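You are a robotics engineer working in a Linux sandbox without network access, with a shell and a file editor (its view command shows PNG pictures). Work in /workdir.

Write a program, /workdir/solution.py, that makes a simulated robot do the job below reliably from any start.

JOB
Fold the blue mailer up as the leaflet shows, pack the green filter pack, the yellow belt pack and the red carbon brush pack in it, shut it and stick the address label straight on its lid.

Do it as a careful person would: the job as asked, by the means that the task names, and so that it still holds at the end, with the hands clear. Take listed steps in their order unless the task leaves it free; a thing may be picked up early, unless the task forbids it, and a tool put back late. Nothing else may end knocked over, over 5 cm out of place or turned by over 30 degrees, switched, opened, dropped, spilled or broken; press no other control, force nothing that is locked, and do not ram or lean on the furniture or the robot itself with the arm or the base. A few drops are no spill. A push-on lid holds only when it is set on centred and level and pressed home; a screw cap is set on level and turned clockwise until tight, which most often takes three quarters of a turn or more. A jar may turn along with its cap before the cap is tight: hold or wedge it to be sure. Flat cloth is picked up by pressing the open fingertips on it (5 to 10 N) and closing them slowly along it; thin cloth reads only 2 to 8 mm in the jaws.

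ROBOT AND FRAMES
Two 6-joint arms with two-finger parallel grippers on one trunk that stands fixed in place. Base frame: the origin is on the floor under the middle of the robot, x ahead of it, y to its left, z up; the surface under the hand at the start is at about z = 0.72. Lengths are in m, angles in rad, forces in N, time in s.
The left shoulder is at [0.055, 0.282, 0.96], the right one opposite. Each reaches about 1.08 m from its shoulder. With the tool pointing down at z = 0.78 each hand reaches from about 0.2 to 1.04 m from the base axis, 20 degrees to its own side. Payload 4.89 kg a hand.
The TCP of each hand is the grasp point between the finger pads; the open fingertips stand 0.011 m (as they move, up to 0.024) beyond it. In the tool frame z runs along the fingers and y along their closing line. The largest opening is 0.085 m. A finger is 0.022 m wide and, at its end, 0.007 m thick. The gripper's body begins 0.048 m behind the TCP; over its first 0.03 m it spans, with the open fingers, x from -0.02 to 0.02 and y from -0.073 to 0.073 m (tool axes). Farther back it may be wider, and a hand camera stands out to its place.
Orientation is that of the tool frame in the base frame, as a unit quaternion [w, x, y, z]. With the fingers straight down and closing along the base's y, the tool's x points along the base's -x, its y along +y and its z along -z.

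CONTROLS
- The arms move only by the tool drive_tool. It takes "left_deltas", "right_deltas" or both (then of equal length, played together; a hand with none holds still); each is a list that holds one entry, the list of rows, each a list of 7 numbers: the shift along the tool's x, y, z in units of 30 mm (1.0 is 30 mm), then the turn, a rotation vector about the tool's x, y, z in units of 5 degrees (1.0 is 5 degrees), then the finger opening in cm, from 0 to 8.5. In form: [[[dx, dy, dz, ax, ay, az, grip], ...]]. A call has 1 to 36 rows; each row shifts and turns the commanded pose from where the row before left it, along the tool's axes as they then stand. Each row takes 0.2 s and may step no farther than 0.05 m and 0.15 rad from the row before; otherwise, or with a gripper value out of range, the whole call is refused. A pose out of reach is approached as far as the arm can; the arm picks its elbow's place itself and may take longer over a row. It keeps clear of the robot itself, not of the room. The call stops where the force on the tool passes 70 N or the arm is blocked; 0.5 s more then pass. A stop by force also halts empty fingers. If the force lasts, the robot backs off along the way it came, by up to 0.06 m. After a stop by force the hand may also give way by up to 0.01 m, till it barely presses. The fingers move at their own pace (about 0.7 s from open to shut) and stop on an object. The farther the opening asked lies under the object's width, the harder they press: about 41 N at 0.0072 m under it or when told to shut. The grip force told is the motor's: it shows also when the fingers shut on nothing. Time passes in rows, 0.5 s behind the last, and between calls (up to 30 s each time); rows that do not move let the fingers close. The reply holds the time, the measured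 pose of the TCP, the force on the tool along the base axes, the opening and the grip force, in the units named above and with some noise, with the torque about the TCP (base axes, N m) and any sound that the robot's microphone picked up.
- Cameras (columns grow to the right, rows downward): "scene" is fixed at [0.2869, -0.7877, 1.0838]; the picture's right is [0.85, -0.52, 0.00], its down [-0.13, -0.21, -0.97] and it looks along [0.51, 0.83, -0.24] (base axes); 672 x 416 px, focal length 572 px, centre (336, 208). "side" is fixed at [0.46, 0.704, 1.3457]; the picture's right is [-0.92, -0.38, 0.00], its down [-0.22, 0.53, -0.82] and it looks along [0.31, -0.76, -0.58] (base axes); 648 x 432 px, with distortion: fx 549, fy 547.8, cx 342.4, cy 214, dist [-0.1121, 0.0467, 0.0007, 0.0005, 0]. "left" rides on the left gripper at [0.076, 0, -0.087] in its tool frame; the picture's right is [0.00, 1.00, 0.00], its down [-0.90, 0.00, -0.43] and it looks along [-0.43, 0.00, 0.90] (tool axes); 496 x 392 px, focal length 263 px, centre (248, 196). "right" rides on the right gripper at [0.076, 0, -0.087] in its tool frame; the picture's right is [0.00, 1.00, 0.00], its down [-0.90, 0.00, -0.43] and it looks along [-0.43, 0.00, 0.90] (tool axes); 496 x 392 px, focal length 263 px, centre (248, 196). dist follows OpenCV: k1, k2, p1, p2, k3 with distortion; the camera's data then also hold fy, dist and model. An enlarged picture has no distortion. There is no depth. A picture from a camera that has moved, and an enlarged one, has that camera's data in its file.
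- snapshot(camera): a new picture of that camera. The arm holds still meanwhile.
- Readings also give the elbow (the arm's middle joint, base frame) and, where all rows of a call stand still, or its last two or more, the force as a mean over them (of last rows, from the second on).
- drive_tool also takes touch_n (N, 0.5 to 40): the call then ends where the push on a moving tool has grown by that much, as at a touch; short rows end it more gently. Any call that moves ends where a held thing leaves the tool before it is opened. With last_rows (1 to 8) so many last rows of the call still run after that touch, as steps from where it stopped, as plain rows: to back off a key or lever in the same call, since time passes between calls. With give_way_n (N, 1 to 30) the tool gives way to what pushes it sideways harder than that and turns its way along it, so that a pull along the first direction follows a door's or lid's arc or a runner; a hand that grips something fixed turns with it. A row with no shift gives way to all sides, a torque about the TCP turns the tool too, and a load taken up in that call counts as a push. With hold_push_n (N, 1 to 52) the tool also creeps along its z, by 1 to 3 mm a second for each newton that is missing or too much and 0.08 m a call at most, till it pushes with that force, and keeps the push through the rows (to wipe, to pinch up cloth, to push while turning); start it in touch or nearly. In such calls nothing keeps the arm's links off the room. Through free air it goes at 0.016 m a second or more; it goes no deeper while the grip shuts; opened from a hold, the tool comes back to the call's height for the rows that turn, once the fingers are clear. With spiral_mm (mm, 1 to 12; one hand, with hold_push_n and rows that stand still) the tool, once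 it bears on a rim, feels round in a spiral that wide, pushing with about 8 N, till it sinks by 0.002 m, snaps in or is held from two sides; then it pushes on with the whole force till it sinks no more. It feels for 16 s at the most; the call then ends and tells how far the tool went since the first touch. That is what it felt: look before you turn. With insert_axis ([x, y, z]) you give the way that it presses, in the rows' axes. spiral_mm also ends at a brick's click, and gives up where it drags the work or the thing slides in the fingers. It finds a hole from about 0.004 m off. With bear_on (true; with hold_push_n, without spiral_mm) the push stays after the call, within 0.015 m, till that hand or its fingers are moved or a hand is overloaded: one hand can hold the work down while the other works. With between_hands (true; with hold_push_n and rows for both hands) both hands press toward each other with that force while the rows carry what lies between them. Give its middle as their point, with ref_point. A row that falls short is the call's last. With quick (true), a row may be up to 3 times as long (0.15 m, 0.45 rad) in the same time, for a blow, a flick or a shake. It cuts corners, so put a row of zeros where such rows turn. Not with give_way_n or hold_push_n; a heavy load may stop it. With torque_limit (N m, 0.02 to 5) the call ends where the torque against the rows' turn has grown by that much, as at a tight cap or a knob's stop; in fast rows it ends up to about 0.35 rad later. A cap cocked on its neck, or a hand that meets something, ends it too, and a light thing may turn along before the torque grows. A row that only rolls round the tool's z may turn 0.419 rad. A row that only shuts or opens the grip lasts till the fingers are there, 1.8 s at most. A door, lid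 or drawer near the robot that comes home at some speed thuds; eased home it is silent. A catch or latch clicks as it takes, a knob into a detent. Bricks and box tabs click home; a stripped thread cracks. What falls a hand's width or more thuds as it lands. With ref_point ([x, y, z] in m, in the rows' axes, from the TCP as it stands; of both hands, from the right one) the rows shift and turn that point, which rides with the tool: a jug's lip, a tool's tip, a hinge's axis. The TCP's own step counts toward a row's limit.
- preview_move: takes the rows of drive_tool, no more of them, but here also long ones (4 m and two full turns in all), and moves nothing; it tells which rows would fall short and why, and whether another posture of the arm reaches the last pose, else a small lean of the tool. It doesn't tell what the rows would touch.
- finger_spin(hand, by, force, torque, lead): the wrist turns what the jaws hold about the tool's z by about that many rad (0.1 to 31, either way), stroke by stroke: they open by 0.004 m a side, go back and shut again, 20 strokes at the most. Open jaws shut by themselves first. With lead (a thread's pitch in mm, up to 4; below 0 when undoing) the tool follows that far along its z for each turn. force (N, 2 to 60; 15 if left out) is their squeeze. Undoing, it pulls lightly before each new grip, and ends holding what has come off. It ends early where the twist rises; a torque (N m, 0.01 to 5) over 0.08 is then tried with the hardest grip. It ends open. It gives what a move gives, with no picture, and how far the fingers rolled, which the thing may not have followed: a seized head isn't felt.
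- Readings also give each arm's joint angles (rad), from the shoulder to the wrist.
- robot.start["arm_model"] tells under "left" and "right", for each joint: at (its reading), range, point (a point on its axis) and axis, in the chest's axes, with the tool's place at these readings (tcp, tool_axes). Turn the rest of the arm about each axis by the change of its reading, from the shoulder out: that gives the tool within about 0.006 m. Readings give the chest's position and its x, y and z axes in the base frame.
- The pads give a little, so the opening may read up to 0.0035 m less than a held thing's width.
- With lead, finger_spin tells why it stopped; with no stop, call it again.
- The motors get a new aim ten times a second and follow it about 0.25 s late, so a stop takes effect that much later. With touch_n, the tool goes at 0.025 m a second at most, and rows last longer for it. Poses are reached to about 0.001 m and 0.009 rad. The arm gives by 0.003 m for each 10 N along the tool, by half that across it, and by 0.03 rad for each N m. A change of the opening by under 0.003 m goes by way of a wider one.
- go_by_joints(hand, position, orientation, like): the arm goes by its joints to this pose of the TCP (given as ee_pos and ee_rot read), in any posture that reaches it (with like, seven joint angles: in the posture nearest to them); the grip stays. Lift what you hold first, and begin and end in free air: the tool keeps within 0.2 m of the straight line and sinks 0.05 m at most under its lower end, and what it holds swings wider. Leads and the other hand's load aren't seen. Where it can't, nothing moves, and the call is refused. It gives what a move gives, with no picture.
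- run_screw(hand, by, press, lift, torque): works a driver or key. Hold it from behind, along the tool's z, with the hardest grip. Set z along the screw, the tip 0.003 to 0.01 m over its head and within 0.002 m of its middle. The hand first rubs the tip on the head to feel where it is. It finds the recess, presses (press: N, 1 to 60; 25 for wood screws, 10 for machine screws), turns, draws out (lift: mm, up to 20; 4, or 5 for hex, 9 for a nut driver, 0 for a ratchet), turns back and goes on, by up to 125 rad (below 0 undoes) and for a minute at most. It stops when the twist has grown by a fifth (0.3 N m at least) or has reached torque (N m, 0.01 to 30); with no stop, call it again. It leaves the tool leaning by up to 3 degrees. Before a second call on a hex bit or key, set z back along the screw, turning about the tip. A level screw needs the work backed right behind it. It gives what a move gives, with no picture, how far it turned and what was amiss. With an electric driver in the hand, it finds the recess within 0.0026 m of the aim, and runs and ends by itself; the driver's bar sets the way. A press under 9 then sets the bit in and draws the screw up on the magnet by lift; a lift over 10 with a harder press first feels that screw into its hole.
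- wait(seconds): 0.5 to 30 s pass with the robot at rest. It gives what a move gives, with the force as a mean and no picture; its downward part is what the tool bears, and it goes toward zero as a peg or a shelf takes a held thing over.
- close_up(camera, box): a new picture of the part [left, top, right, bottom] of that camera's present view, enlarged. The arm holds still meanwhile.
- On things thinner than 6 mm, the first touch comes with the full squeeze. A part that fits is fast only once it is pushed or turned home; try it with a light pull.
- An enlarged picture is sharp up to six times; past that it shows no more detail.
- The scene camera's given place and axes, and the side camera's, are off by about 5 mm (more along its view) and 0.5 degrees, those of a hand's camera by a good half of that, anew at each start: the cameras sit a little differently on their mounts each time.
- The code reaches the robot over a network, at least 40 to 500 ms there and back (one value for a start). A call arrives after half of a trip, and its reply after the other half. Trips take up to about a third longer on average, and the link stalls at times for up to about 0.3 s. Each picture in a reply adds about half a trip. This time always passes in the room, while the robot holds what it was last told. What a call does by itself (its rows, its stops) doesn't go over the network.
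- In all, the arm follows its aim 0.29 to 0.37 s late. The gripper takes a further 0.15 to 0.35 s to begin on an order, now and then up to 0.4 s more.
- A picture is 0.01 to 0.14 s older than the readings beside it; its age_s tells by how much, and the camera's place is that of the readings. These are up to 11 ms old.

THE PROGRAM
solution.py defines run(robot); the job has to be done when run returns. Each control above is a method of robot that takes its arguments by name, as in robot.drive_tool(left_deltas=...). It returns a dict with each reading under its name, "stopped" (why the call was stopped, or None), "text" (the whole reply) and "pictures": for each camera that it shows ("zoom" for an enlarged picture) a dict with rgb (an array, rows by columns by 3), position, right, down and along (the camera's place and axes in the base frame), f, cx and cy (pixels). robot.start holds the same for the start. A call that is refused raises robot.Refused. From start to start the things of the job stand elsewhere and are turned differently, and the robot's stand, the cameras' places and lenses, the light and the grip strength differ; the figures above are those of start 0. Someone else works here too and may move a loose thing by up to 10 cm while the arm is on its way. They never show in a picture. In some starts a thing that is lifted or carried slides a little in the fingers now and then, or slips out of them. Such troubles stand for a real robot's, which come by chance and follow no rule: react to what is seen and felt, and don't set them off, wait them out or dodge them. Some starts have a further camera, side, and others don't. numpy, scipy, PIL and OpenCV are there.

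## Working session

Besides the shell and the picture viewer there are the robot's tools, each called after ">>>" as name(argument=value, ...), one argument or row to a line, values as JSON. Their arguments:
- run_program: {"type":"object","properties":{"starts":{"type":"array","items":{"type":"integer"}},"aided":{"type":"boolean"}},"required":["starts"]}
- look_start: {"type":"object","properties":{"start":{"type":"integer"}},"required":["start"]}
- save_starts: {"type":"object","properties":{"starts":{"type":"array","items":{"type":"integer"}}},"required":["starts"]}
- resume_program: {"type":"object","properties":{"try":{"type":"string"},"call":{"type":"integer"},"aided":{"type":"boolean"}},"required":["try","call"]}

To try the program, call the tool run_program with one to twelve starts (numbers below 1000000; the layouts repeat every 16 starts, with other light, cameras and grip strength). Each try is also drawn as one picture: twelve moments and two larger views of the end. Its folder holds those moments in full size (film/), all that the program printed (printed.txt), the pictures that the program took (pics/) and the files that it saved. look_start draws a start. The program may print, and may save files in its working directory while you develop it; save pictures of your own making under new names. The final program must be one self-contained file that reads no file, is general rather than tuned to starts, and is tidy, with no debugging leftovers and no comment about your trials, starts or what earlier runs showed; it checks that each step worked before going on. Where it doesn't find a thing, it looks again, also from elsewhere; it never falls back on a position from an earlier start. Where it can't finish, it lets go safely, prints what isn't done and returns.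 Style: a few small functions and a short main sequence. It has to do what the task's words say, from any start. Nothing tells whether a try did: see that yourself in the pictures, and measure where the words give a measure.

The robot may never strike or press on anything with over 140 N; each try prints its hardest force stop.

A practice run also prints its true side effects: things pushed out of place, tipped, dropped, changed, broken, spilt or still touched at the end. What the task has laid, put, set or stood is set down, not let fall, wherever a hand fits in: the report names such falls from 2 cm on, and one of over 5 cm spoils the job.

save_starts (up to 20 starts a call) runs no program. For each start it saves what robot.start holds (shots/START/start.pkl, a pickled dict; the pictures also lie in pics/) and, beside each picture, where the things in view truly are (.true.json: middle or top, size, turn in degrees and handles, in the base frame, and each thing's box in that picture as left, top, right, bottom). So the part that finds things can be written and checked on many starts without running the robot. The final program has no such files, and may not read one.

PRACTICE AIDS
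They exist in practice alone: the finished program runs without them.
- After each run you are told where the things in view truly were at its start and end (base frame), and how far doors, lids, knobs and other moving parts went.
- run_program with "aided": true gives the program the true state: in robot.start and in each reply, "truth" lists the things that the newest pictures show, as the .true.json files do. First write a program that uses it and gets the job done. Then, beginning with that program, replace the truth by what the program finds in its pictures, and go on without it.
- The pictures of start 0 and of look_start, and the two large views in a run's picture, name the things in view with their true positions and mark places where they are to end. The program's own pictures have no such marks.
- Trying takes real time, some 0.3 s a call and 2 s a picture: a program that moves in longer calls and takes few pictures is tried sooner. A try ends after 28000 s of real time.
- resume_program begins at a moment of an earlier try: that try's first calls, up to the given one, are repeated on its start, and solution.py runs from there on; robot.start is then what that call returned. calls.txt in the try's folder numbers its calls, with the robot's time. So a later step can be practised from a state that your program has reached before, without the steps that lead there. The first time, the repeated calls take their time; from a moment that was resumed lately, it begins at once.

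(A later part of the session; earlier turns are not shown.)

```bash
cd /workdir; cat src/b_vision.py src/d_survey.py src/e_slide.py
```

```text
# ---------------------------------------------------------------- vision

COLOURS = {  # hue, how far off it may be, least and most saturation, least value
    "blue": (218, 22, 0.3, 1, 0.08), "green": (135, 45, 0.22, 1, 0.1), "red": (0, 15, 0.4, 1, 0.15),
    "yellow": (49, 12, 0.6, 1, 0.25), "white": (0, 180, 0, 0.2, 0.5)}
MOUNT_SPREAD = vec(3, 3, 3, 0.3, 0.3, 0.3)
COARSE = 6


def contours(mask):
    return cv2.findContours(mask, cv2.RETR_EXTERNAL, cv2.CHAIN_APPROX_SIMPLE)[0]


def closed(mask):
    return cv2.morphologyEx(mask.astype(np.uint8), cv2.MORPH_CLOSE, cv2.getStructuringElement(cv2.MORPH_ELLIPSE, (9, 9)))


def with_glare(mask, glare):
    """Convex patches of the mask, each joined by the glare that borders on it."""
    joined = closed(mask | (glare & (cv2.distanceTransform(1 - mask, cv2.DIST_L2, 3) < 120)))
    count, labels = cv2.connectedComponents(joined)
    coloured = np.bincount(labels[mask > 0], minlength=count) > 100 + 0.1 * np.bincount(labels.ravel())
    filled = np.zeros_like(mask)
    for contour in contours(coloured[labels].astype(np.uint8)):
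        cv2.fillConvexPoly(filled, cv2.convexHull(contour), 1)
    return filled


class View:
    """A hand camera's picture at twice its size, with what the grippers hide marked off."""

    def __init__(self, picture, side, mount, hands):
        self.side, self.mount = side, mount
        self.place = 1000 * np.array(picture["position"], float)
        self.axes = np.array([picture[key] for key in ("right", "down", "along")], float)
        self.focal, self.centre = 2 * picture["f"], 2 * vec(picture["cx"], picture["cy"]) - 0.5
        smooth = cv2.GaussianBlur(picture["rgb"].astype(np.float32) / 255, (0, 0), 0.6)
        self.rgb = cv2.resize(smooth, None, fx=2, fy=2)
        self.hsv = cv2.cvtColor(self.rgb, cv2.COLOR_RGB2HSV)
        self.seen = np.ones(self.rgb.shape[:2], np.uint8)
        for owner, pose in hands.items():
            for part in gripper_parts(pose.gap)[:4 if owner == side else None]:
                corners = self.project(pose.tip + part @ pose.axes.T).clip(-9999, 9999).astype(np.int32)
                cv2.fillConvexPoly(self.seen, cv2.convexHull(corners), 0)
        self.seen = cv2.erode(self.seen, np.ones((13, 13), np.uint8), borderValue=0)
        self.maps = {}

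    def camera(self, mount=None):
        """Place and axes, put right for the way the camera sits on its mount."""
        mount = self.mount if mount is None else mount
        return self.place + mount[:3] @ self.axes, Rotation.from_rotvec(np.radians(mount[3:])).as_matrix() @ self.axes

    def project(self, points, mount=None):
        place, axes = self.camera(mount)
        local = (points - place) @ axes.T
        return self.centre + self.focal * local[:, :2] / np.maximum(local[:, 2:], 10)

    def on_level(self, pixels, z):
        place, axes = self.camera()
        rays = np.c_[(pixels - self.centre) / self.focal, np.ones(len(pixels))] @ axes
        return place + rays * (z - place[2]) / np.minimum(rays[:, 2:], -0.05)

    def mask(self, colour):
        """Where the colour is, the distance to its border, and a coarse vote for or against it."""
        if colour not in self.maps:
            hue, slack, pale, strong, dark = COLOURS[colour]
            h, s, v = cv2.split(self.hsv)
            mask = closed((abs(wrap(h - hue)) <= slack) & (s >= pale) & (s <= strong) & (v >= dark))
            if colour in PACKS:
                mask = with_glare(mask, (v > 0.85) & ((s < 0.15) | (abs(wrap(h - hue - 5)) <= 0.7 * slack)))
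            elif colour == "white":
                cv2.drawContours(mask, contours(mask), -1, 1, -1)
            border = cv2.distanceTransform(1 - mask, cv2.DIST_L2, 5) - cv2.distanceTransform(mask, cv2.DIST_L2, 5)
            vote = cv2.blur((2.0 * mask - 1) * self.seen, (COARSE, COARSE))[::COARSE, ::COARSE]
            self.maps[colour] = mask, cv2.GaussianBlur(border, (0, 0), 1), vote
        return self.maps[colour]

    def patches(self, colour, z):
        """Middle, area and direction of each patch of the colour, taken to lie at the height z."""
        for contour in contours(self.mask(colour)[0] * self.seen):
            if cv2.contourArea(contour) > 150:
                outline = self.on_level(contour[:, 0], z)[:, :2].astype(np.float32)
                middle, _, angle = cv2.minAreaRect(outline)
                yield middle, cv2.contourArea(outline), angle

    def draw(self, faces, shrink=1):
        """Silhouette of the faces, their corners in the picture, and which of them look this way."""
        corners = np.split(self.project(np.vstack(faces)), np.cumsum([len(face) for face in faces])[:-1])
        facing = [cv2.contourArea(polygon.astype(np.float32), oriented=True) < 0 for polygon in corners]
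        canvas = np.zeros_like(self.seen[::shrink, ::shrink])
        for polygon, shown in zip(corners, facing):
            if shown:
                cv2.fillPoly(canvas, [(polygon * 16 / shrink).astype(np.int32)], 1, shift=4)
        return canvas, corners, facing

    def outline(self, faces):
        """Weights that turn the faces' corners into points along the seen part of the silhouette."""
        canvas, corners, facing = self.draw(faces)
        first, weights = 0, []
        for polygon, shown in zip(corners, facing):
            for i in range(len(polygon) * shown):
                edge = polygon[i] - polygon[i - 1]
                length = np.hypot(*edge)
                share = (np.arange(4, min(length, 2000) - 3, 8) / max(length, 1))[:, None]
                points = polygon[i - 1] + share * edge
                beyond = sum(sample(canvas, points + vec(-edge[1], edge[0]) / max(length, 1) * out) for out in (3, 7, 11))
                share = share[(beyond == 0) & (sample(self.seen, points) > 0)]
                rows = np.zeros((len(share), sum(map(len, faces))))
                rows[:, [first + i, first + (i - 1) % len(polygon)]] = np.hstack([share, 1 - share])
                weights.append(rows)
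            first += len(polygon)
        return np.vstack(weights + [np.zeros((0, first))])


def sample(image, pixels, order=0, beyond="constant"):
    return map_coordinates(image, pixels.T[::-1], order=order, mode=beyond)


def placed(faces):
    """A shape whose four parameters are the frame that these faces stand in."""
    return lambda x: [Frame(*x).world(face) for face in faces]


def cover(views, colour, faces):
    """Coarse pixels of the silhouette that have the colour, less those that do not."""
    return sum((view.draw(faces, COARSE)[0] * view.mask(colour)[2]).sum() for view in views)


def climb(views, colour, shape, x, steps):
    """Step the parameters, ever more finely, while that covers the colour better."""
    x = np.array(x, float)
    best = cover(views, colour, shape(x))
    for scale in (4, 2, 1):
        moves = [sign * scale * row for row in np.diag(steps) if row.any() for sign in (1, -1)]
        for _ in range(15):
            score, k = max((cover(views, colour, shape(x + move)), k) for k, move in enumerate(moves))
            if score <= best:
                break
            best, x = score, x + moves[k]
    return best, x


def refine(views, colour, shape, x, spread, calibrate=False):
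    """Fit the shape's silhouette to the colour's border; also gives the share of it that matches.

    The spread tells how far each parameter may be off. With calibrate the mounts are fitted too.
    """
    n, mounts = len(x), {view.side: view.mount for view in views} if calibrate else {}
    guess = np.concatenate([x, [0], *mounts.values()])
    spread = np.concatenate([spread, [2], *[MOUNT_SPREAD] * len(mounts)])
    x = guess.astype(float)

    def misses(x):
        corners, trial = np.vstack(shape(x[:n])), dict(zip(mounts, x[n + 1:].reshape(-1, 6)))
        return np.concatenate([sample(view.mask(colour)[1], view.project(rim @ corners, trial.get(view.side)), 1, "nearest")
                               for view, rim in zip(views, rims)]) - x[n]

    for tolerance in (10, 5, 2.5, 1.5):
        rims = [view.outline(shape(x[:n])) for view in views]
        for _ in range(3):
            miss = misses(x)
            slopes = np.stack([(misses(x + 0.05 * row) - miss) / 0.05 for row in np.diag(spread)], 1)
            weighted = slopes.T / (1 + (miss / tolerance) ** 2) ** 2 / 9
            x -= spread * np.linalg.solve(weighted @ slopes + np.eye(len(x)), weighted @ miss + (x - guess) / spread)
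    for mount, fitted in zip(mounts.values(), x[n + 1:].reshape(-1, 6)):
        mount[:] = fitted
    return x[:n], np.count_nonzero(abs(misses(x)) < 3) / max(len(miss), 12)


def find(views, colour, faces, z, areas, turns, allowed=lambda frame: True):
    """Frames, the best first, in which the faces explain a patch of the colour."""
    shape, top, found = placed(faces), z + np.vstack(faces)[:, 2].max(), []
    for view in views:
        for middle, area, angle in view.patches(colour, top):
            if areas[0] < area < areas[1] and allowed(Frame(*middle, z, angle)):
                step = np.sqrt(areas[1]) / 60
                fits = [climb(views, colour, shape, (*middle, z, angle + turn), (step, step, 0, 2)) for turn in turns]
                found.append(max(fits, key=lambda fit: fit[0]))
    for _, x in sorted(found, key=lambda fit: -fit[0]):
        x, match = refine(views, colour, shape, x, (10, 10, 0.5, 10))
        if match > 0.55:
            yield Frame(*x[:3], wrap(x[3]))


def find_blank(views):
    return next(find(views, "blue", mailer_faces({}), TABLE_HEIGHT, (15000, 150000), range(0, 360, 45)), None)


def find_pack(views, colour, z, allowed):
    length, width, height = PACKS[colour]
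    areas = (0.3 * length * width, 2.5 * length * width)
    return next(find(views, colour, block_faces(length, width, height), z, areas, (0, 90), allowed), None)


def find_label(views, z, allowed):
    """The label's frame on its feeder, u from the free edge toward the dark feeder."""
    area = LABEL[0] * LABEL[1]
    for frame in find(views, "white", [flat_face(*LABEL)], z, (0.4 * area, 1.6 * area), (0, 90), allowed):
        for label in (frame, frame.shifted(0, 0, 0, 180)):
            top = label.world([(u, v, 0) for u in span(44, 90, 8) for v in span(-45, 45, 10)])
            dark = [sample(view.hsv[..., 2], pixels)[sample(view.seen, pixels) > 0] < 0.4
                    for view in views for pixels in [view.project(top)]]
            if np.concatenate(dark + [np.zeros(3)]).mean() > 0.7:
                return label._replace(yaw=wrap(label.yaw))
    return None


def find_table_edge(views, box):
    """A frame on the table's edge before the blank, u pointing onto the table."""
    warmth = [np.maximum(view.rgb[..., 0] - view.rgb[..., 2], 0) for view in views]
    depths = span(-280, -40, 2)
    grid = np.array([(u, v, 0) for u in depths for v in span(-400, 400, 10)])

    def drop(turn):
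        total = 0
        for view, warm in zip(views, warmth):
            pixels = view.project(box.shifted(0, 0, 0, turn).world(grid))
            wood, seen = (sample(image, pixels).reshape(len(depths), -1) for image in (warm, view.seen))
            total = total + ((wood[2:] - wood[:-2]) * seen[2:] * seen[:-2]).sum(1)
        return total.max(), depths[total.argmax() + 1], turn

    strength, depth, turn = max(map(drop, span(-48, 48, 0.5)))
    if strength < 3:
        raise Trouble("the table's edge was not found")
    return box.shifted(0, 0, 0, turn).shifted(depth, 0)


# ---------------------------------------------------------------- looking round

def lookout(side, which=0):
    """Places over the table from which a hand's camera sees the mailer and its own side."""
    tip, axes = [((-40, 185, 255), (0, 12, 0)), ((20, 170, 250), (0, 8, -90)), ((70, 260, 270), (-25, 0, 0)),
                 ((-70, 330, 300), (-10, -10, 0))][which]
    return Pose(vec(*tip) * (1, side, 1), lean(axes[0], side * axes[1], side * axes[2]), 85)


def look_round(cell, which, frame):
    return cell.look_from({side: lookout(side, which) for side in SIDES}, frame)


def on_table(cell):
    def allowed(frame):
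        u, v, _ = cell.table.local(frame[:3])
        return -10 < u < 520 and abs(v) < 540
    return allowed


def locate_blank(cell, views):
    ahead = Frame((cell.aim[LEFT].tip[0] + cell.aim[RIGHT].tip[0]) / 2, 0, TABLE_HEIGHT, 0)
    for which in (0, 2, 3, None):
        cell.box = find_blank(views)
        if cell.box:
            return
        if which is not None:
            views = look_round(cell, which, ahead)
    raise Trouble("the mailer was not found")


def calibrate(cell, views, height_spread):
    """Fit the flat blank's place together with the way the hand cameras sit on their mounts."""
    x, match = refine(views, "blue", placed(mailer_faces({})), cell.box, (10, 10, height_spread, 5), calibrate=True)
    if match < 0.7:
        raise Trouble("the mailer does not lie as it was first seen")
    cell.box = Frame(*x)


def survey(cell):
    """Find the blank, the table's edge and the loose things."""
    locate_blank(cell, cell.views(*SIDES, pictures=cell.robot.start["pictures"]))
    near = look_round(cell, 0, cell.box._replace(yaw=np.clip(cell.box.yaw, -15, 15)))
    square = cell.box._replace(yaw=find_table_edge(near, cell.box).yaw)
    views = near + look_round(cell, 1, square) + look_round(cell, 2, square)
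    calibrate(cell, views, 1)
    cell.table = find_table_edge(near, cell.box)
    for _ in range(2):
        cell.label = cell.label or find_label(views, cell.box.z + FEEDER[2], on_table(cell))
        cell.packs = {colour: cell.packs.get(colour) or find_pack(views, colour, cell.box.z, on_table(cell)) for colour in PACKS}
        if cell.label and all(cell.packs.values()):
            return
        views = look_round(cell, 3, square)
    raise Trouble("the label or a pack was not found")


def fit_mailer(views, box, angles, changed):
    """The mailer's frame, its creases, and the match. The changed creases are tried at all angles."""
    names = list(angles)

    def shape(x):
        return placed(mailer_faces(dict(zip(names, x[4:]))))(x[:4])

    x = vec(*box, *angles.values())
    for _ in range(2):
        for name in changed:
            k, expected = 4 + names.index(name), angles[name]
            trials = [np.r_[x[:k], angle, x[k + 1:]] for angle in (expected, *range(-20, expected, 10))]
            x = max(trials, key=lambda trial: cover(views, "blue", shape(trial)) - 0.3 * abs(trial[k] - expected))
        _, x = climb(views, "blue", shape, x, (2, 2, 0, 1, *[0] * len(names)))
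    x, match = refine(views, "blue", shape, x, (10, 10, 0.1, 5, *[5] * len(names)))
    return Frame(*x[:4]), dict(zip(names, x[4:])), match


def measure(cell, expected=()):
    """Bring the hands up and see how the mailer lies and how far its creases are folded."""
    for which in (0, 0, 1, 0):
        before, views = cell.box, look_round(cell, which, cell.box)
        cell.box, angles, match = fit_mailer(views, before, {**cell.angles, **dict(expected)}, expected)
        if match > 0.6 and np.hypot(*before.local(cell.box[:3])[:2]) < 30:
            cell.angles = angles
            return
    raise Trouble("the mailer does not look as it should")


# ---------------------------------------------------------------- sliding the blank to the table's edge

EDGE_U = -87  # where the table's edge is to lie, so that a finger gets under the front wall
BLANK = [(-117, 221, 145), (-56, 56, 234), (221, 279, 83)]  # rectangles: u from, u to, half width
ELBOWROOM = [(-130, 130, 285)]
STRETCHES = [vec(110, 390, 200), vec(90, 105, 505)]  # the wrist's farthest places while folding


def clearance(frame, rectangles, points):
    u, v, _ = frame.local(points).T
    return min(np.max([u0 - u, u - u1, abs(v) - half], 0).min(initial=999) for u0, u1, half in rectangles)


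def between(start, end, share):
    return Frame(*(start + share * vec(end.x - start.x, end.y - start.y, 0, wrap(end.yaw - start.yaw))))


def glide(start, end, step):
    """Frames on the way from one to the other; the blank's sides move by about a step between them."""
    length = np.hypot(end.x - start.x, end.y - start.y) + 2.4 * abs(wrap(end.yaw - start.yaw))
    return [between(start, end, share) for share in span(0, 1, step / max(length, step))[1:]]


def workplace(cell):
    """The place on the table's edge that is clearest of the feeder and the packs, and easy to reach."""
    feeder = cell.label.world([(u, v, 0) for u in span(-35, 107, 15) for v in span(-60, 60, 15)])
    packs = np.vstack([np.zeros((0, 3))] + [pack.world(flat_face(*PACKS[colour][:2]))
                                           for colour, pack in cell.packs.items() if pack])

    def cost(place):
        way = glide(cell.box, place, 20)
        stretch = max(overreach(side, place.world(wrist * (1, side, 1))) for side in SIDES for wrist in STRETCHES)
        lacks = (15 - min(clearance(frame, BLANK, feeder) for frame in way), 10 - clearance(place, ELBOWROOM, feeder),
                 10 - min(clearance(frame, BLANK, packs) for frame in way), 25 - clearance(place, BLANK, packs), stretch)
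        return np.maximum(lacks, 0) @ (10, 10, 1, 1, 2) + 0.2 * stretch + abs(place.yaw - cell.table.yaw)

    return min((cell.table.shifted(-EDGE_U, v, 0, turn) for v in span(-180, 180, 10) for turn in (-5, 0, 5)), key=cost)


def drag(cell, goal):
    """Press a fingertip of each hand on the blank and carry it along."""
    tips = {side: Pose(vec(0, side * 135, CARD), lean(-8, side * 8)) for side in SIDES}
    cell.move_both({side: [tip.by(0, 0, 50), tip.by(0, 0, 4).slow(15)] for side, tip in tips.items()})
    cell.move_both({side: [tip.by(0, 0, 4)] for side, tip in tips.items()}, rest=5, hold_push_n=10)
    cell.settle(*SIDES)
    table = np.mean([cell.aim[side].tip[2] for side in SIDES]) - CARD - 1.5
    held = {side: cell.where(side) for side in SIDES}
    way = glide(cell.box, goal, 7)
    cell.move_both({side: [frame.world_pose(pose) for frame in way] for side, pose in held.items()},
                   Frame(0, 0, 0, 0), rest=1, hold_push_n=10)
    cell.settle(*SIDES)
    cell.box = goal._replace(z=table)
    cell.move_both({side: [cell.where(side).by(0, 0, 40)] for side in SIDES})


def slide_to_edge(cell):
    goal = workplace(cell)
    for excess in (0, 0.6, 0.6, 0.6, 0.3, 0.3):  # the card lags behind the fingers
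        drag(cell, between(cell.box, goal, 1 + excess))
        measure(cell)
        u, v, _ = goal.local(cell.box[:3])
        if abs(u) < 6 and abs(v) < 15 and abs(wrap(cell.box.yaw - goal.yaw)) < 3:
            calibrate(cell, look_round(cell, 0, cell.box) + look_round(cell, 1, cell.box), 0.1)
            return
    raise Trouble("the blank did not slide to the table's edge")
```

```bash
cd /workdir; cat src/f_fold.py src/g_pack.py src/i_label.py
```

```text
# ---------------------------------------------------------------- folding the tray

FINGER_END = np.array([(x, side * y, -h) for x in (-11, 11) for side in SIDES for y, h in ((6.5, 0), (12, 7))])


def pushing(point, push, along, axes):
    """The shut fingers with their foremost corner behind this point of a panel's middle plane."""
    corners = FINGER_END @ axes.T
    touch = np.average(corners, 0, np.exp(corners @ push))
    return Pose(point - push * ((corners @ push).max() + CARD / 2) - along * (touch @ along), axes)


def hold_down(cell, side, u, v, axes, gap, hover=25):
    """Pin the card to the table with two open fingertips, at about 25 N."""
    touch = Pose(vec(u, v, CARD + 11 * abs(axes[2, 0]) + (gap / 2 + 6) * abs(axes[2, 1])), axes, gap)
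    cell.move(side, touch.by(0, 0, hover), touch.by(0, 0, 6), touch.by(0, 0, -12).slow(3), rest=1)


def rise(cell, side, height):
    cell.move(side, cell.where(side).by(0, 0, height))


def overfold(cell, side, pose):
    """Press a wall down until the fingertips are really at the pose, and let the crease set."""
    extra = 4
    for _ in range(4):
        cell.move(side, pose.by(0, 0, -extra).slow(3), rest=2)
        short = cell.box.local(cell.hand(side).tip)[2] - pose.tip[2]
        if short < 0.8:
            break
        extra += min(1.3 * short, 6)
    cell.move(side, pose.by(0, 0, -extra), rest=7)


def wall_grip(side):
    return Pose(vec(-WALL_U, side * 50, 33), lean(0, side * 15, -side * 90))


def grip_wall(cell, side):
    """Hold the mailer by its front wall."""
    grip = wall_grip(side)
    cell.move(side, grip.by(0, side * 15, 60).open(45), *map(grip.open, (45, 20, 20, 10, 0, 0)), rest=3)
    if not 0.8 < cell.gap(side) < 6:
        raise Trouble("the front wall is not in the fingers")


def release_wall(cell, side):
    grip = wall_grip(side).open(35)
    cell.move(side, *[grip] * 4, grip.by(0, side * 18, 70))


def tilt(cell, side, about_v, start, end, step):
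    """Roll the mailer, held by its front wall, about a line on the table."""
    poses = [wall_grip(side).turned(vec(0, about_v, 0), rot_u(-side * angle)) for angle in span(start, end, step)]
    cell.move(side, *poses, rest=2 * (end > 0))


def under_front(angle):
    axes = lean(ramp(angle, [45, 100], [-45, 0]), -8)
    push, along = vec(sin(angle), 0, cos(angle)), vec(-cos(angle), 0, sin(angle))
    hinge = vec(-WALL_U, -50, CARD / 2) - push * CARD / 2 + 11 * axes[:, 0]
    if angle < 45:
        return Pose(hinge + 63 * along + 18 * axes[:, 2], axes)
    return Pose(hinge + 45 / sin(max(angle, 90)) * along, axes)


def fold_front(cell):
    """Lift the overhanging front wall from below and fold it far over, so that it springs back upright."""
    hold_down(cell, LEFT, 64, 25, lean(0, 35, -90), 65)
    below, above = under_front(-5), Pose(vec(-9, -50, 47), lean(0, -8), 0, 6)
    cell.move(RIGHT, below.by(-35, 0, 120), below.by(-35, 0, 0), *map(under_front, span(-5, 130, 7)), above, rest=1)
    overfold(cell, RIGHT, above.by(3, 0, -11.5))
    upright = under_front(95)
    cell.move(RIGHT, above, *map(under_front, span(130, 95, 10)), upright.by(-25, 0, 0).slow(8), upright.by(-25, 0, 50))
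    rise(cell, LEFT, 130)


def under_lid(angle, radius=181, v=60):
    axes = lean(ramp(angle, [10, 70], [-5, 10]), ramp(angle, [100, 130], [50, 45]))
    push, along = vec(-sin(angle), 0, cos(angle)), vec(cos(angle), 0, sin(angle))
    pose = pushing(vec(WALL_U, v, CARD / 2) + radius * along, push, along, axes)
    return pose.by(*-push * ramp(angle, [0, 90], [16, 0]))


def raise_lid(cell):
    """Tilt the blank to get a finger under the tuck, and swing the lid up on the back wall."""
    under, out = under_lid(16, v=64), under_lid(35, v=150)
    cell.move(LEFT, Pose(vec(100, 150, 130), under.axes), under.by(0, 70, 90))
    grip_wall(cell, RIGHT)
    tilt(cell, RIGHT, -165, 0, 17, 3)
    cell.move(LEFT, under.by(0, 50, 0), under.slow(12), rest=1)
    tilt(cell, RIGHT, -165, 17, 0, 3)
    release_wall(cell, RIGHT)
    hold_down(cell, RIGHT, -8, -20, lean(-13), 80, hover=85)
    cell.move(LEFT, *[under_lid(angle, v=ramp(angle, [16, 45], [64, 56])) for angle in span(16, 94, 6)], rest=4)
    cell.move(LEFT, *[under_lid(angle, v=56) for angle in span(94, 35, 12)], out, out.by(-80, 50, 80))
    rise(cell, RIGHT, 100)


def fold_back(cell):
    """Fold the back wall far over; the finger moves down from the tuck onto the wall itself."""
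    hold_down(cell, RIGHT, 0, -215, lean(0, 0, 90), 65)
    behind = [under_lid(angle) for angle in span(cell.angles["back"] - 15, 70, 8)]
    over = [*map(under_lid, span(70, 132, 6)), *[under_lid(133, r, ramp(r, [76, 165], [30, 60])) for r in span(181, 76, 18)]]
    cell.move(LEFT, behind[0].by(-50, 130, 70), behind[0].by(0, 80, 0), *behind, *over, rest=1)
    overfold(cell, LEFT, under_lid(152, 60, 30))
    cell.move(LEFT, *over[::-1], over[0].by(0, 70, 20), over[0].by(-100, 140, 20))
    rise(cell, RIGHT, 110)


def behind_ear(wall, side, angle, sag=0):
    """The wall is +1 for the back and -1 for the front; it may sag outward by some degrees."""
    along, push = vec(-wall * sin(angle), side * cos(angle), 0), vec(-wall * cos(angle), -side * sin(angle), 0)
    if wall > 0:
        stages = [-15, 5, 25, 45, 105, 125, 145, 162]
        axes = lean(ramp(angle, stages, [1, -5, -13, -20, -20, -25, -30, -33]),
                    side * ramp(angle, stages, [56, 51, 50, 45, 45, 35, 26, 24]))
        radius, height = ramp(angle, [-35, -15, 25], [43, 38, 39]), 19
    else:
        axes, radius, height = lean(ramp(angle, [0, 90], [-10, 0]), side * 8), 32, 36
    pose = pushing(vec(wall * WALL_U, side * 95.7, 0) + radius * along, push, along, axes)
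    return pose.by(wall * sag * ramp(angle, [-20, 30], [0.9, 0]), 0, height - pose.tip[2])


def fold_ears(cell, side):
    def sweep(wall, start, end, step):
        sag = max(88 - cell.angles["back" if wall > 0 else "front"], 0)
        return [behind_ear(wall, side, angle, sag) for angle in span(start, end, step)]

    grip_wall(cell, -side)
    if cell.angles[HAND[side] + " back ear"] < 75:
        inward, outward = sweep(1, -38, 170, 9), sweep(1, 170, 70, 14)
        cell.move(side, inward[0].by(-20, side * 48, 45), inward[0].by(0, side * 34, 3), *inward, rest=8)
        cell.move(side, *outward, outward[-1].by(-25, side * 40, 60))
    inward, outward = sweep(-1, -48, 170, 10), sweep(-1, 170, 75, 14)
    cell.move(side, inward[0].by(0, 0, 50), *inward, rest=8)
    cell.move(side, *outward, outward[-1].by(0, 0, 60))
    release_wall(cell, -side)


def right_back_wall(cell, side):
    """Push the lid forward from behind, so that the back wall stays upright."""
    def at(u, v, z, step=45):
        return Pose(vec(u, side * v, z), lean(-10, side * 10), 0, step)

    cell.move(side, at(0, 190, 245), at(140, 170, 245), at(140, 60, 245), at(140, 60, 200), at(51, 60, 208, 12),
              at(51, 60, 208), at(88, 60, 208, 12), at(88, 60, 250), at(0, 190, 250))


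def under_side(side, angle):
    axes = lean(ramp(angle, [20, 75], [-45, -8]), side * ramp(angle, [15, 50, 100], [0, 15, 5]))
    radius, behind = ramp(angle, [15, 40, 65, 100], [112, 120, 118, 110]), ramp(angle, [20, 100], [10, 8])
    return Pose(vec(ramp(angle, [50, 95], [-39, -8]), side * (WALL_V + radius * cos(angle) + behind * sin(angle)),
                    CARD / 2 + radius * sin(angle) - behind * cos(angle)), axes)


def over_side(side, angle):
    """The inner finger turns the inner wall down while the outer finger comes to lie outside."""
    axes, gap = lean(-8, side * ramp(angle, [110, 150], [5, 0])), ramp(angle, [110, 165], [0, 50])
    touch = vec(-6, side * (93 + 47 * cos(angle) + 2 * sin(angle)), 65.2 + 47 * sin(angle) - 2 * cos(angle))
    return Pose(touch + side * axes[:, 1] * (gap / 2 + 6.5), axes, gap)


def astride(side, gap, height=35):
    return Pose(vec(-6, side * (101.5 - gap / 2), height), lean(-8), gap)


def roll_side(cell, side):
    """Tilt the mailer to get a finger under the side flap, raise it and roll it over the ears."""
    under = under_side(side, 12)
    cell.move(side, under.by(-55, 0, 80))
    tilt(cell, -side, -side * WALL_V, 0, 9.5, 2)
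    cell.move(side, under.by(-45, 0, 0), under.slow(10), rest=1)
    tilt(cell, -side, -side * WALL_V, 9.5, 0, 2)
    cell.move(side, *[under_side(side, angle) for angle in span(12, 100, 5)],
              *[over_side(side, angle) for angle in span(110, 180, 5)], rest=2)


def regain_side(cell, side):
    """Straddle a rolled side flap that has sprung open, and bring it upright."""
    poses = [astride(side, 50, 48).turned(vec(0, side * WALL_V, 0), rot_u(side * (angle - 90)))
             for angle in span(cell.angles[HAND[side] + " outer"] - 10, 90, 5)]
    cell.move(side, poses[0].back(70), *[pose.slow(10) for pose in poses], rest=1)


def pinch_side(cell, side):
    """Pinch the double wall flat. Rocking the hand outward lifts the tabs over the floor."""
    closing = [astride(side, gap) for gap in (45, 40, 35, 30, 25, 21, 18, 15, 12) for _ in range(2)]
    shut = astride(side, 11).open(0)
    cell.move(side, astride(side, 50).slow(7), *closing, rest=1)
    for most in (6, 10, 10):
        rocking = [shut.turned(shut.tip, rot_u(-side * most * share)) for share in (0.3, 0.6, 1, 1, 1, 0.6, 0.3, 0)]
        cell.move(side, *[shut] * 3, *rocking, rest=2)
        if cell.gap(side) < 11:
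            cell.move(side, shut.by(0, 0, -13).slow(3), rest=2)
            cell.move(side, *[astride(side, gap, 32) for gap in (14, 14, 14, 20, 25)], astride(side, 25, 80))
            return
    raise Trouble("the side wall does not fold flat")


def seat_side(cell, side):
    above = Pose(vec(-6, side * 94.5, 80), lean(-8))
    cell.move(side, above, rest=3)
    cell.settle(side)
    cell.move(side, above.by(0, 0, -6), above.by(0, 0, -25).slow(3), rest=2)
    cell.move(side, above, above.by(-10, side * 40, 55))


def lock_side(cell, side):
    """Fold a side wall over the ears and press its tabs home."""
    outer, top, inner = (cell.angles.get(HAND[side] + part, 0) for part in (" outer", " top", " inner"))
    grip_wall(cell, -side)
    if cell.angles["back"] < 86:
        right_back_wall(cell, side)
    (regain_side if outer > 30 and top + inner > 80 else roll_side)(cell, side)
    pinch_side(cell, side)
    seat_side(cell, side)
    release_wall(cell, -side)
    if cell.angles.get(HAND[-side] + " outer", 0) > 75:
        seat_side(cell, -side)


# ---------------------------------------------------------------- packing

def outside_box(cell):
    def allowed(frame):
        u, v, _ = cell.box.local(frame[:3])
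        return on_table(cell)(frame) and (abs(u) > WALL_U or abs(v) > WALL_V)
    return allowed


def facing(point):
    """A frame at the point with u pointing away from the left shoulder."""
    return Frame(*point[:3], np.degrees(np.arctan2(*(point[:2] - SHOULDER[:2])[::-1])))


def travel(cell, frame, pose):
    """Take the left hand to a pose, round the upright lid."""
    start, end = cell.where(LEFT), cell.box.local_pose(frame.world_pose(pose))
    (u0, v0, z0), (u1, v1, z1) = start.tip, end.tip
    round_lid = max(u0, u1) > 0 and min(u0, u1) < 200 and min(v0, v1) < 260
    way = [spot.by(0, max(260 - spot.tip[1], 0), max(z0, z1) - spot.tip[2]) for spot in (start, end)] if round_lid else []
    cell.move(LEFT, *way, end, rest=1)
    cell.settle(LEFT)


def locate_pack(cell, colour):
    """Look for a pack from above its last known place, and then from all round."""
    for which in (None, 2, 0, 3, 1):
        if which is None and cell.packs[colour]:
            travel(cell, facing(cell.packs[colour]), Pose(vec(-50, 0, 150), lean(-25), 85))
            views = cell.views(LEFT)
        else:
            travel(cell, cell.box, lookout(LEFT))
            views = look_round(cell, which or 0, cell.box)
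        cell.packs[colour] = find_pack(views, colour, cell.box.z, outside_box(cell))
        if cell.packs[colour]:
            return cell.packs[colour]
    raise Trouble(f"the {colour} pack was not found")


def rake(cell, pack):
    """Draw a pack that is out of reach nearer, with a fingertip on its top."""
    top, frame = Pose(vec(0, 0, 25), lean(-35)), facing(pack)
    travel(cell, frame, top.by(0, 0, 40))
    cell.move(LEFT, top.by(0, 0, -8).slow(3), frame=frame, touch_n=3)
    top = cell.where(LEFT, frame).by(0, 0, -1.5)
    cell.move(LEFT, top, top.by(-110, 0, 0).slow(8), top.by(-110, 0, 60), frame=frame)
    return frame.shifted(-110, 0)


def pick_pack(cell, colour):
    width = PACKS[colour][1]
    grip = Pose(vec(0, 0, 9.5), lean(-10), width + 20)
    for _ in range(6):
        pack = locate_pack(cell, colour)
        pack = pack._replace(yaw=facing(pack).yaw + wrap(pack.yaw - facing(pack).yaw, 180))
        if overreach(LEFT, pack.world(grip.back(WRIST).tip)) > 0:
            cell.packs[colour] = rake(cell, pack)
            continue
        travel(cell, pack, grip.by(0, 0, 90))
        cell.move(LEFT, grip.by(0, 0, 35), frame=pack, rest=2)
        seen = find_pack(cell.views(LEFT), colour, cell.box.z, outside_box(cell))
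        if seen and np.hypot(*pack.local(seen[:3])[:2]) < 8:
            pack = seen._replace(yaw=pack.yaw + wrap(seen.yaw - pack.yaw, 180))
            if cell.move(LEFT, grip.by(0, 0, 18), grip.slow(6), frame=pack, touch_n=6):
                cell.move(LEFT, grip.open(width - 9), frame=pack, rest=4)
                if abs(cell.gap(LEFT) - width) < 5:
                    cell.move(LEFT, grip.by(0, 0, 95).open(width - 9), frame=pack)
                    return
                cell.move(LEFT, grip, frame=pack, rest=3)
        rise(cell, LEFT, 70)
    raise Trouble(f"the {colour} pack could not be picked up")


def place_pack(cell, colour, v, side):
    """Set the pack down at v and shove it toward a side wall."""
    width = PACKS[colour][1]
    down = Pose(vec(4, v, 12.5), lean(-10), width - 9)
    travel(cell, cell.box, down.by(-9, 0, 95))
    cell.move(LEFT, down.by(0, 0, 12), rest=1)
    cell.move(LEFT, down.by(0, 0, -4).slow(3), touch_n=4)
    free = cell.where(LEFT).open(width + 5)
    cell.move(LEFT, *[free] * 4, free.by(0, 0, 30))
    if side:
        start, end = (Pose(vec(4, at, 8), lean(-10)) for at in (v - side * (width / 2 + 17), side * (67 - width)))
        cell.move(LEFT, *[start.by(0, 0, 28)] * 3, start, end.slow(8), end, end.by(0, -side * 8, 0), start.by(0, 0, 30))
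    cell.move(LEFT, Pose(vec(-15, 0, 120), lean(-10), 80))


def pack_all(cell):
    order = sorted(PACKS, key=lambda colour: cell.packs[colour].x if cell.packs[colour] else np.inf)
    middle = (PACKS[order[0]][1] - PACKS[order[1]][1]) / 2
    for colour, v, side in zip(order, (-20, 22, middle), (RIGHT, LEFT, 0)):
        pick_pack(cell, colour)
        place_pack(cell, colour, v, side)
        cell.views(LEFT)


# ---------------------------------------------------------------- the label

LABEL_V = -18  # the leaflet shows it this far from the middle of the lid


def on_corner(depth=10, gap=0):
    """In the label's frame: the fingers on its free right corner, which they bend up by 40 degrees."""
    return Pose(vec(-11.7 - depth * cos(40), -36, 0.5 + depth * sin(40)), lean(-50, 0, 90), gap)


def locate_label(cell):
    """Look for the label from above its last known place, and then from all round."""
    for which in (None, 2, 0, 3, 1):
        if which is None and cell.label:
            views = cell.look_from({RIGHT: Pose(vec(-60, 0, 110), lean(-30), 85)}, cell.label._replace(yaw=0))
        else:
            views = look_round(cell, which or 0, cell.box)
        cell.label = find_label(views, cell.box.z + FEEDER[2], on_table(cell))
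        if cell.label:
            return cell.label
    raise Trouble("the label was not found")


def peel_label(cell):
    """Pinch the label's corner and roll it off its backing."""
    label = locate_label(cell)
    cell.move(RIGHT, on_corner(60, 36).by(0, 0, 40), on_corner(45, 36), frame=label, rest=1)
    cell.settle(RIGHT)
    cell.views(RIGHT)
    cell.move(RIGHT, on_corner(10, 36).slow(10), *[on_corner(10, gap) for gap in (36, 30, 24, 18, 12, 6, 0)], frame=label, rest=3)
    rolled = [on_corner().turned(vec(0, -22.5, 0), rot_u(-angle)) for angle in span(0, 30, 5)]
    cell.move(RIGHT, *rolled, *[rolled[-1].by(0, 0, z) for z in (3, 6, 10, 16, 25, 45, 70)], on_corner().by(0, 0, 100), frame=label, rest=2)
    cell.views(RIGHT)


def stick_label(cell):
    place = cell.box.shifted(0, LABEL_V, RIM + 0.5)
    corner, middle = on_corner(), Pose(vec(5, 5, 0), lean(0, 25, -90))
    cell.move(RIGHT, corner.by(0, 0, 100), frame=place, rest=2)
    cell.settle(RIGHT)
    cell.views(*SIDES)
    cell.move(RIGHT, corner.by(0, 0, 55), corner.by(0, 0, 1).slow(4), frame=place, rest=2)
    cell.move(LEFT, middle.by(0, 60, 80), middle.by(0, 0, 15), middle.by(0, 0, 6), middle.by(0, 0, -2).slow(3), frame=place, rest=3)
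    free = corner.by(0, 0, 1).open(12)
    cell.move(RIGHT, *map(free.open, (3, 6, 9, 12, 12, 12, 12, 12)), free.back(25).slow(3), free.by(-40, -40, 120), frame=place)
    cell.move(LEFT, middle.by(0, 0, 15), middle.by(0, 60, 80), frame=place)
    cell.move(RIGHT, lookout(RIGHT))
    for v in (33.7, 11.2, -11.2, -33.7):
        spots = [Pose(vec(u, v, 0), lean()) for u in (23.3, 0, -23.3)]
        cell.move(LEFT, *[pose for spot in spots for pose in (spot.by(0, 0, 8), spot.by(0, 0, -4).slow(4), spot.by(0, 0, -4), spot.by(0, 0, 8))], frame=place)
    rise(cell, LEFT, 60)
```

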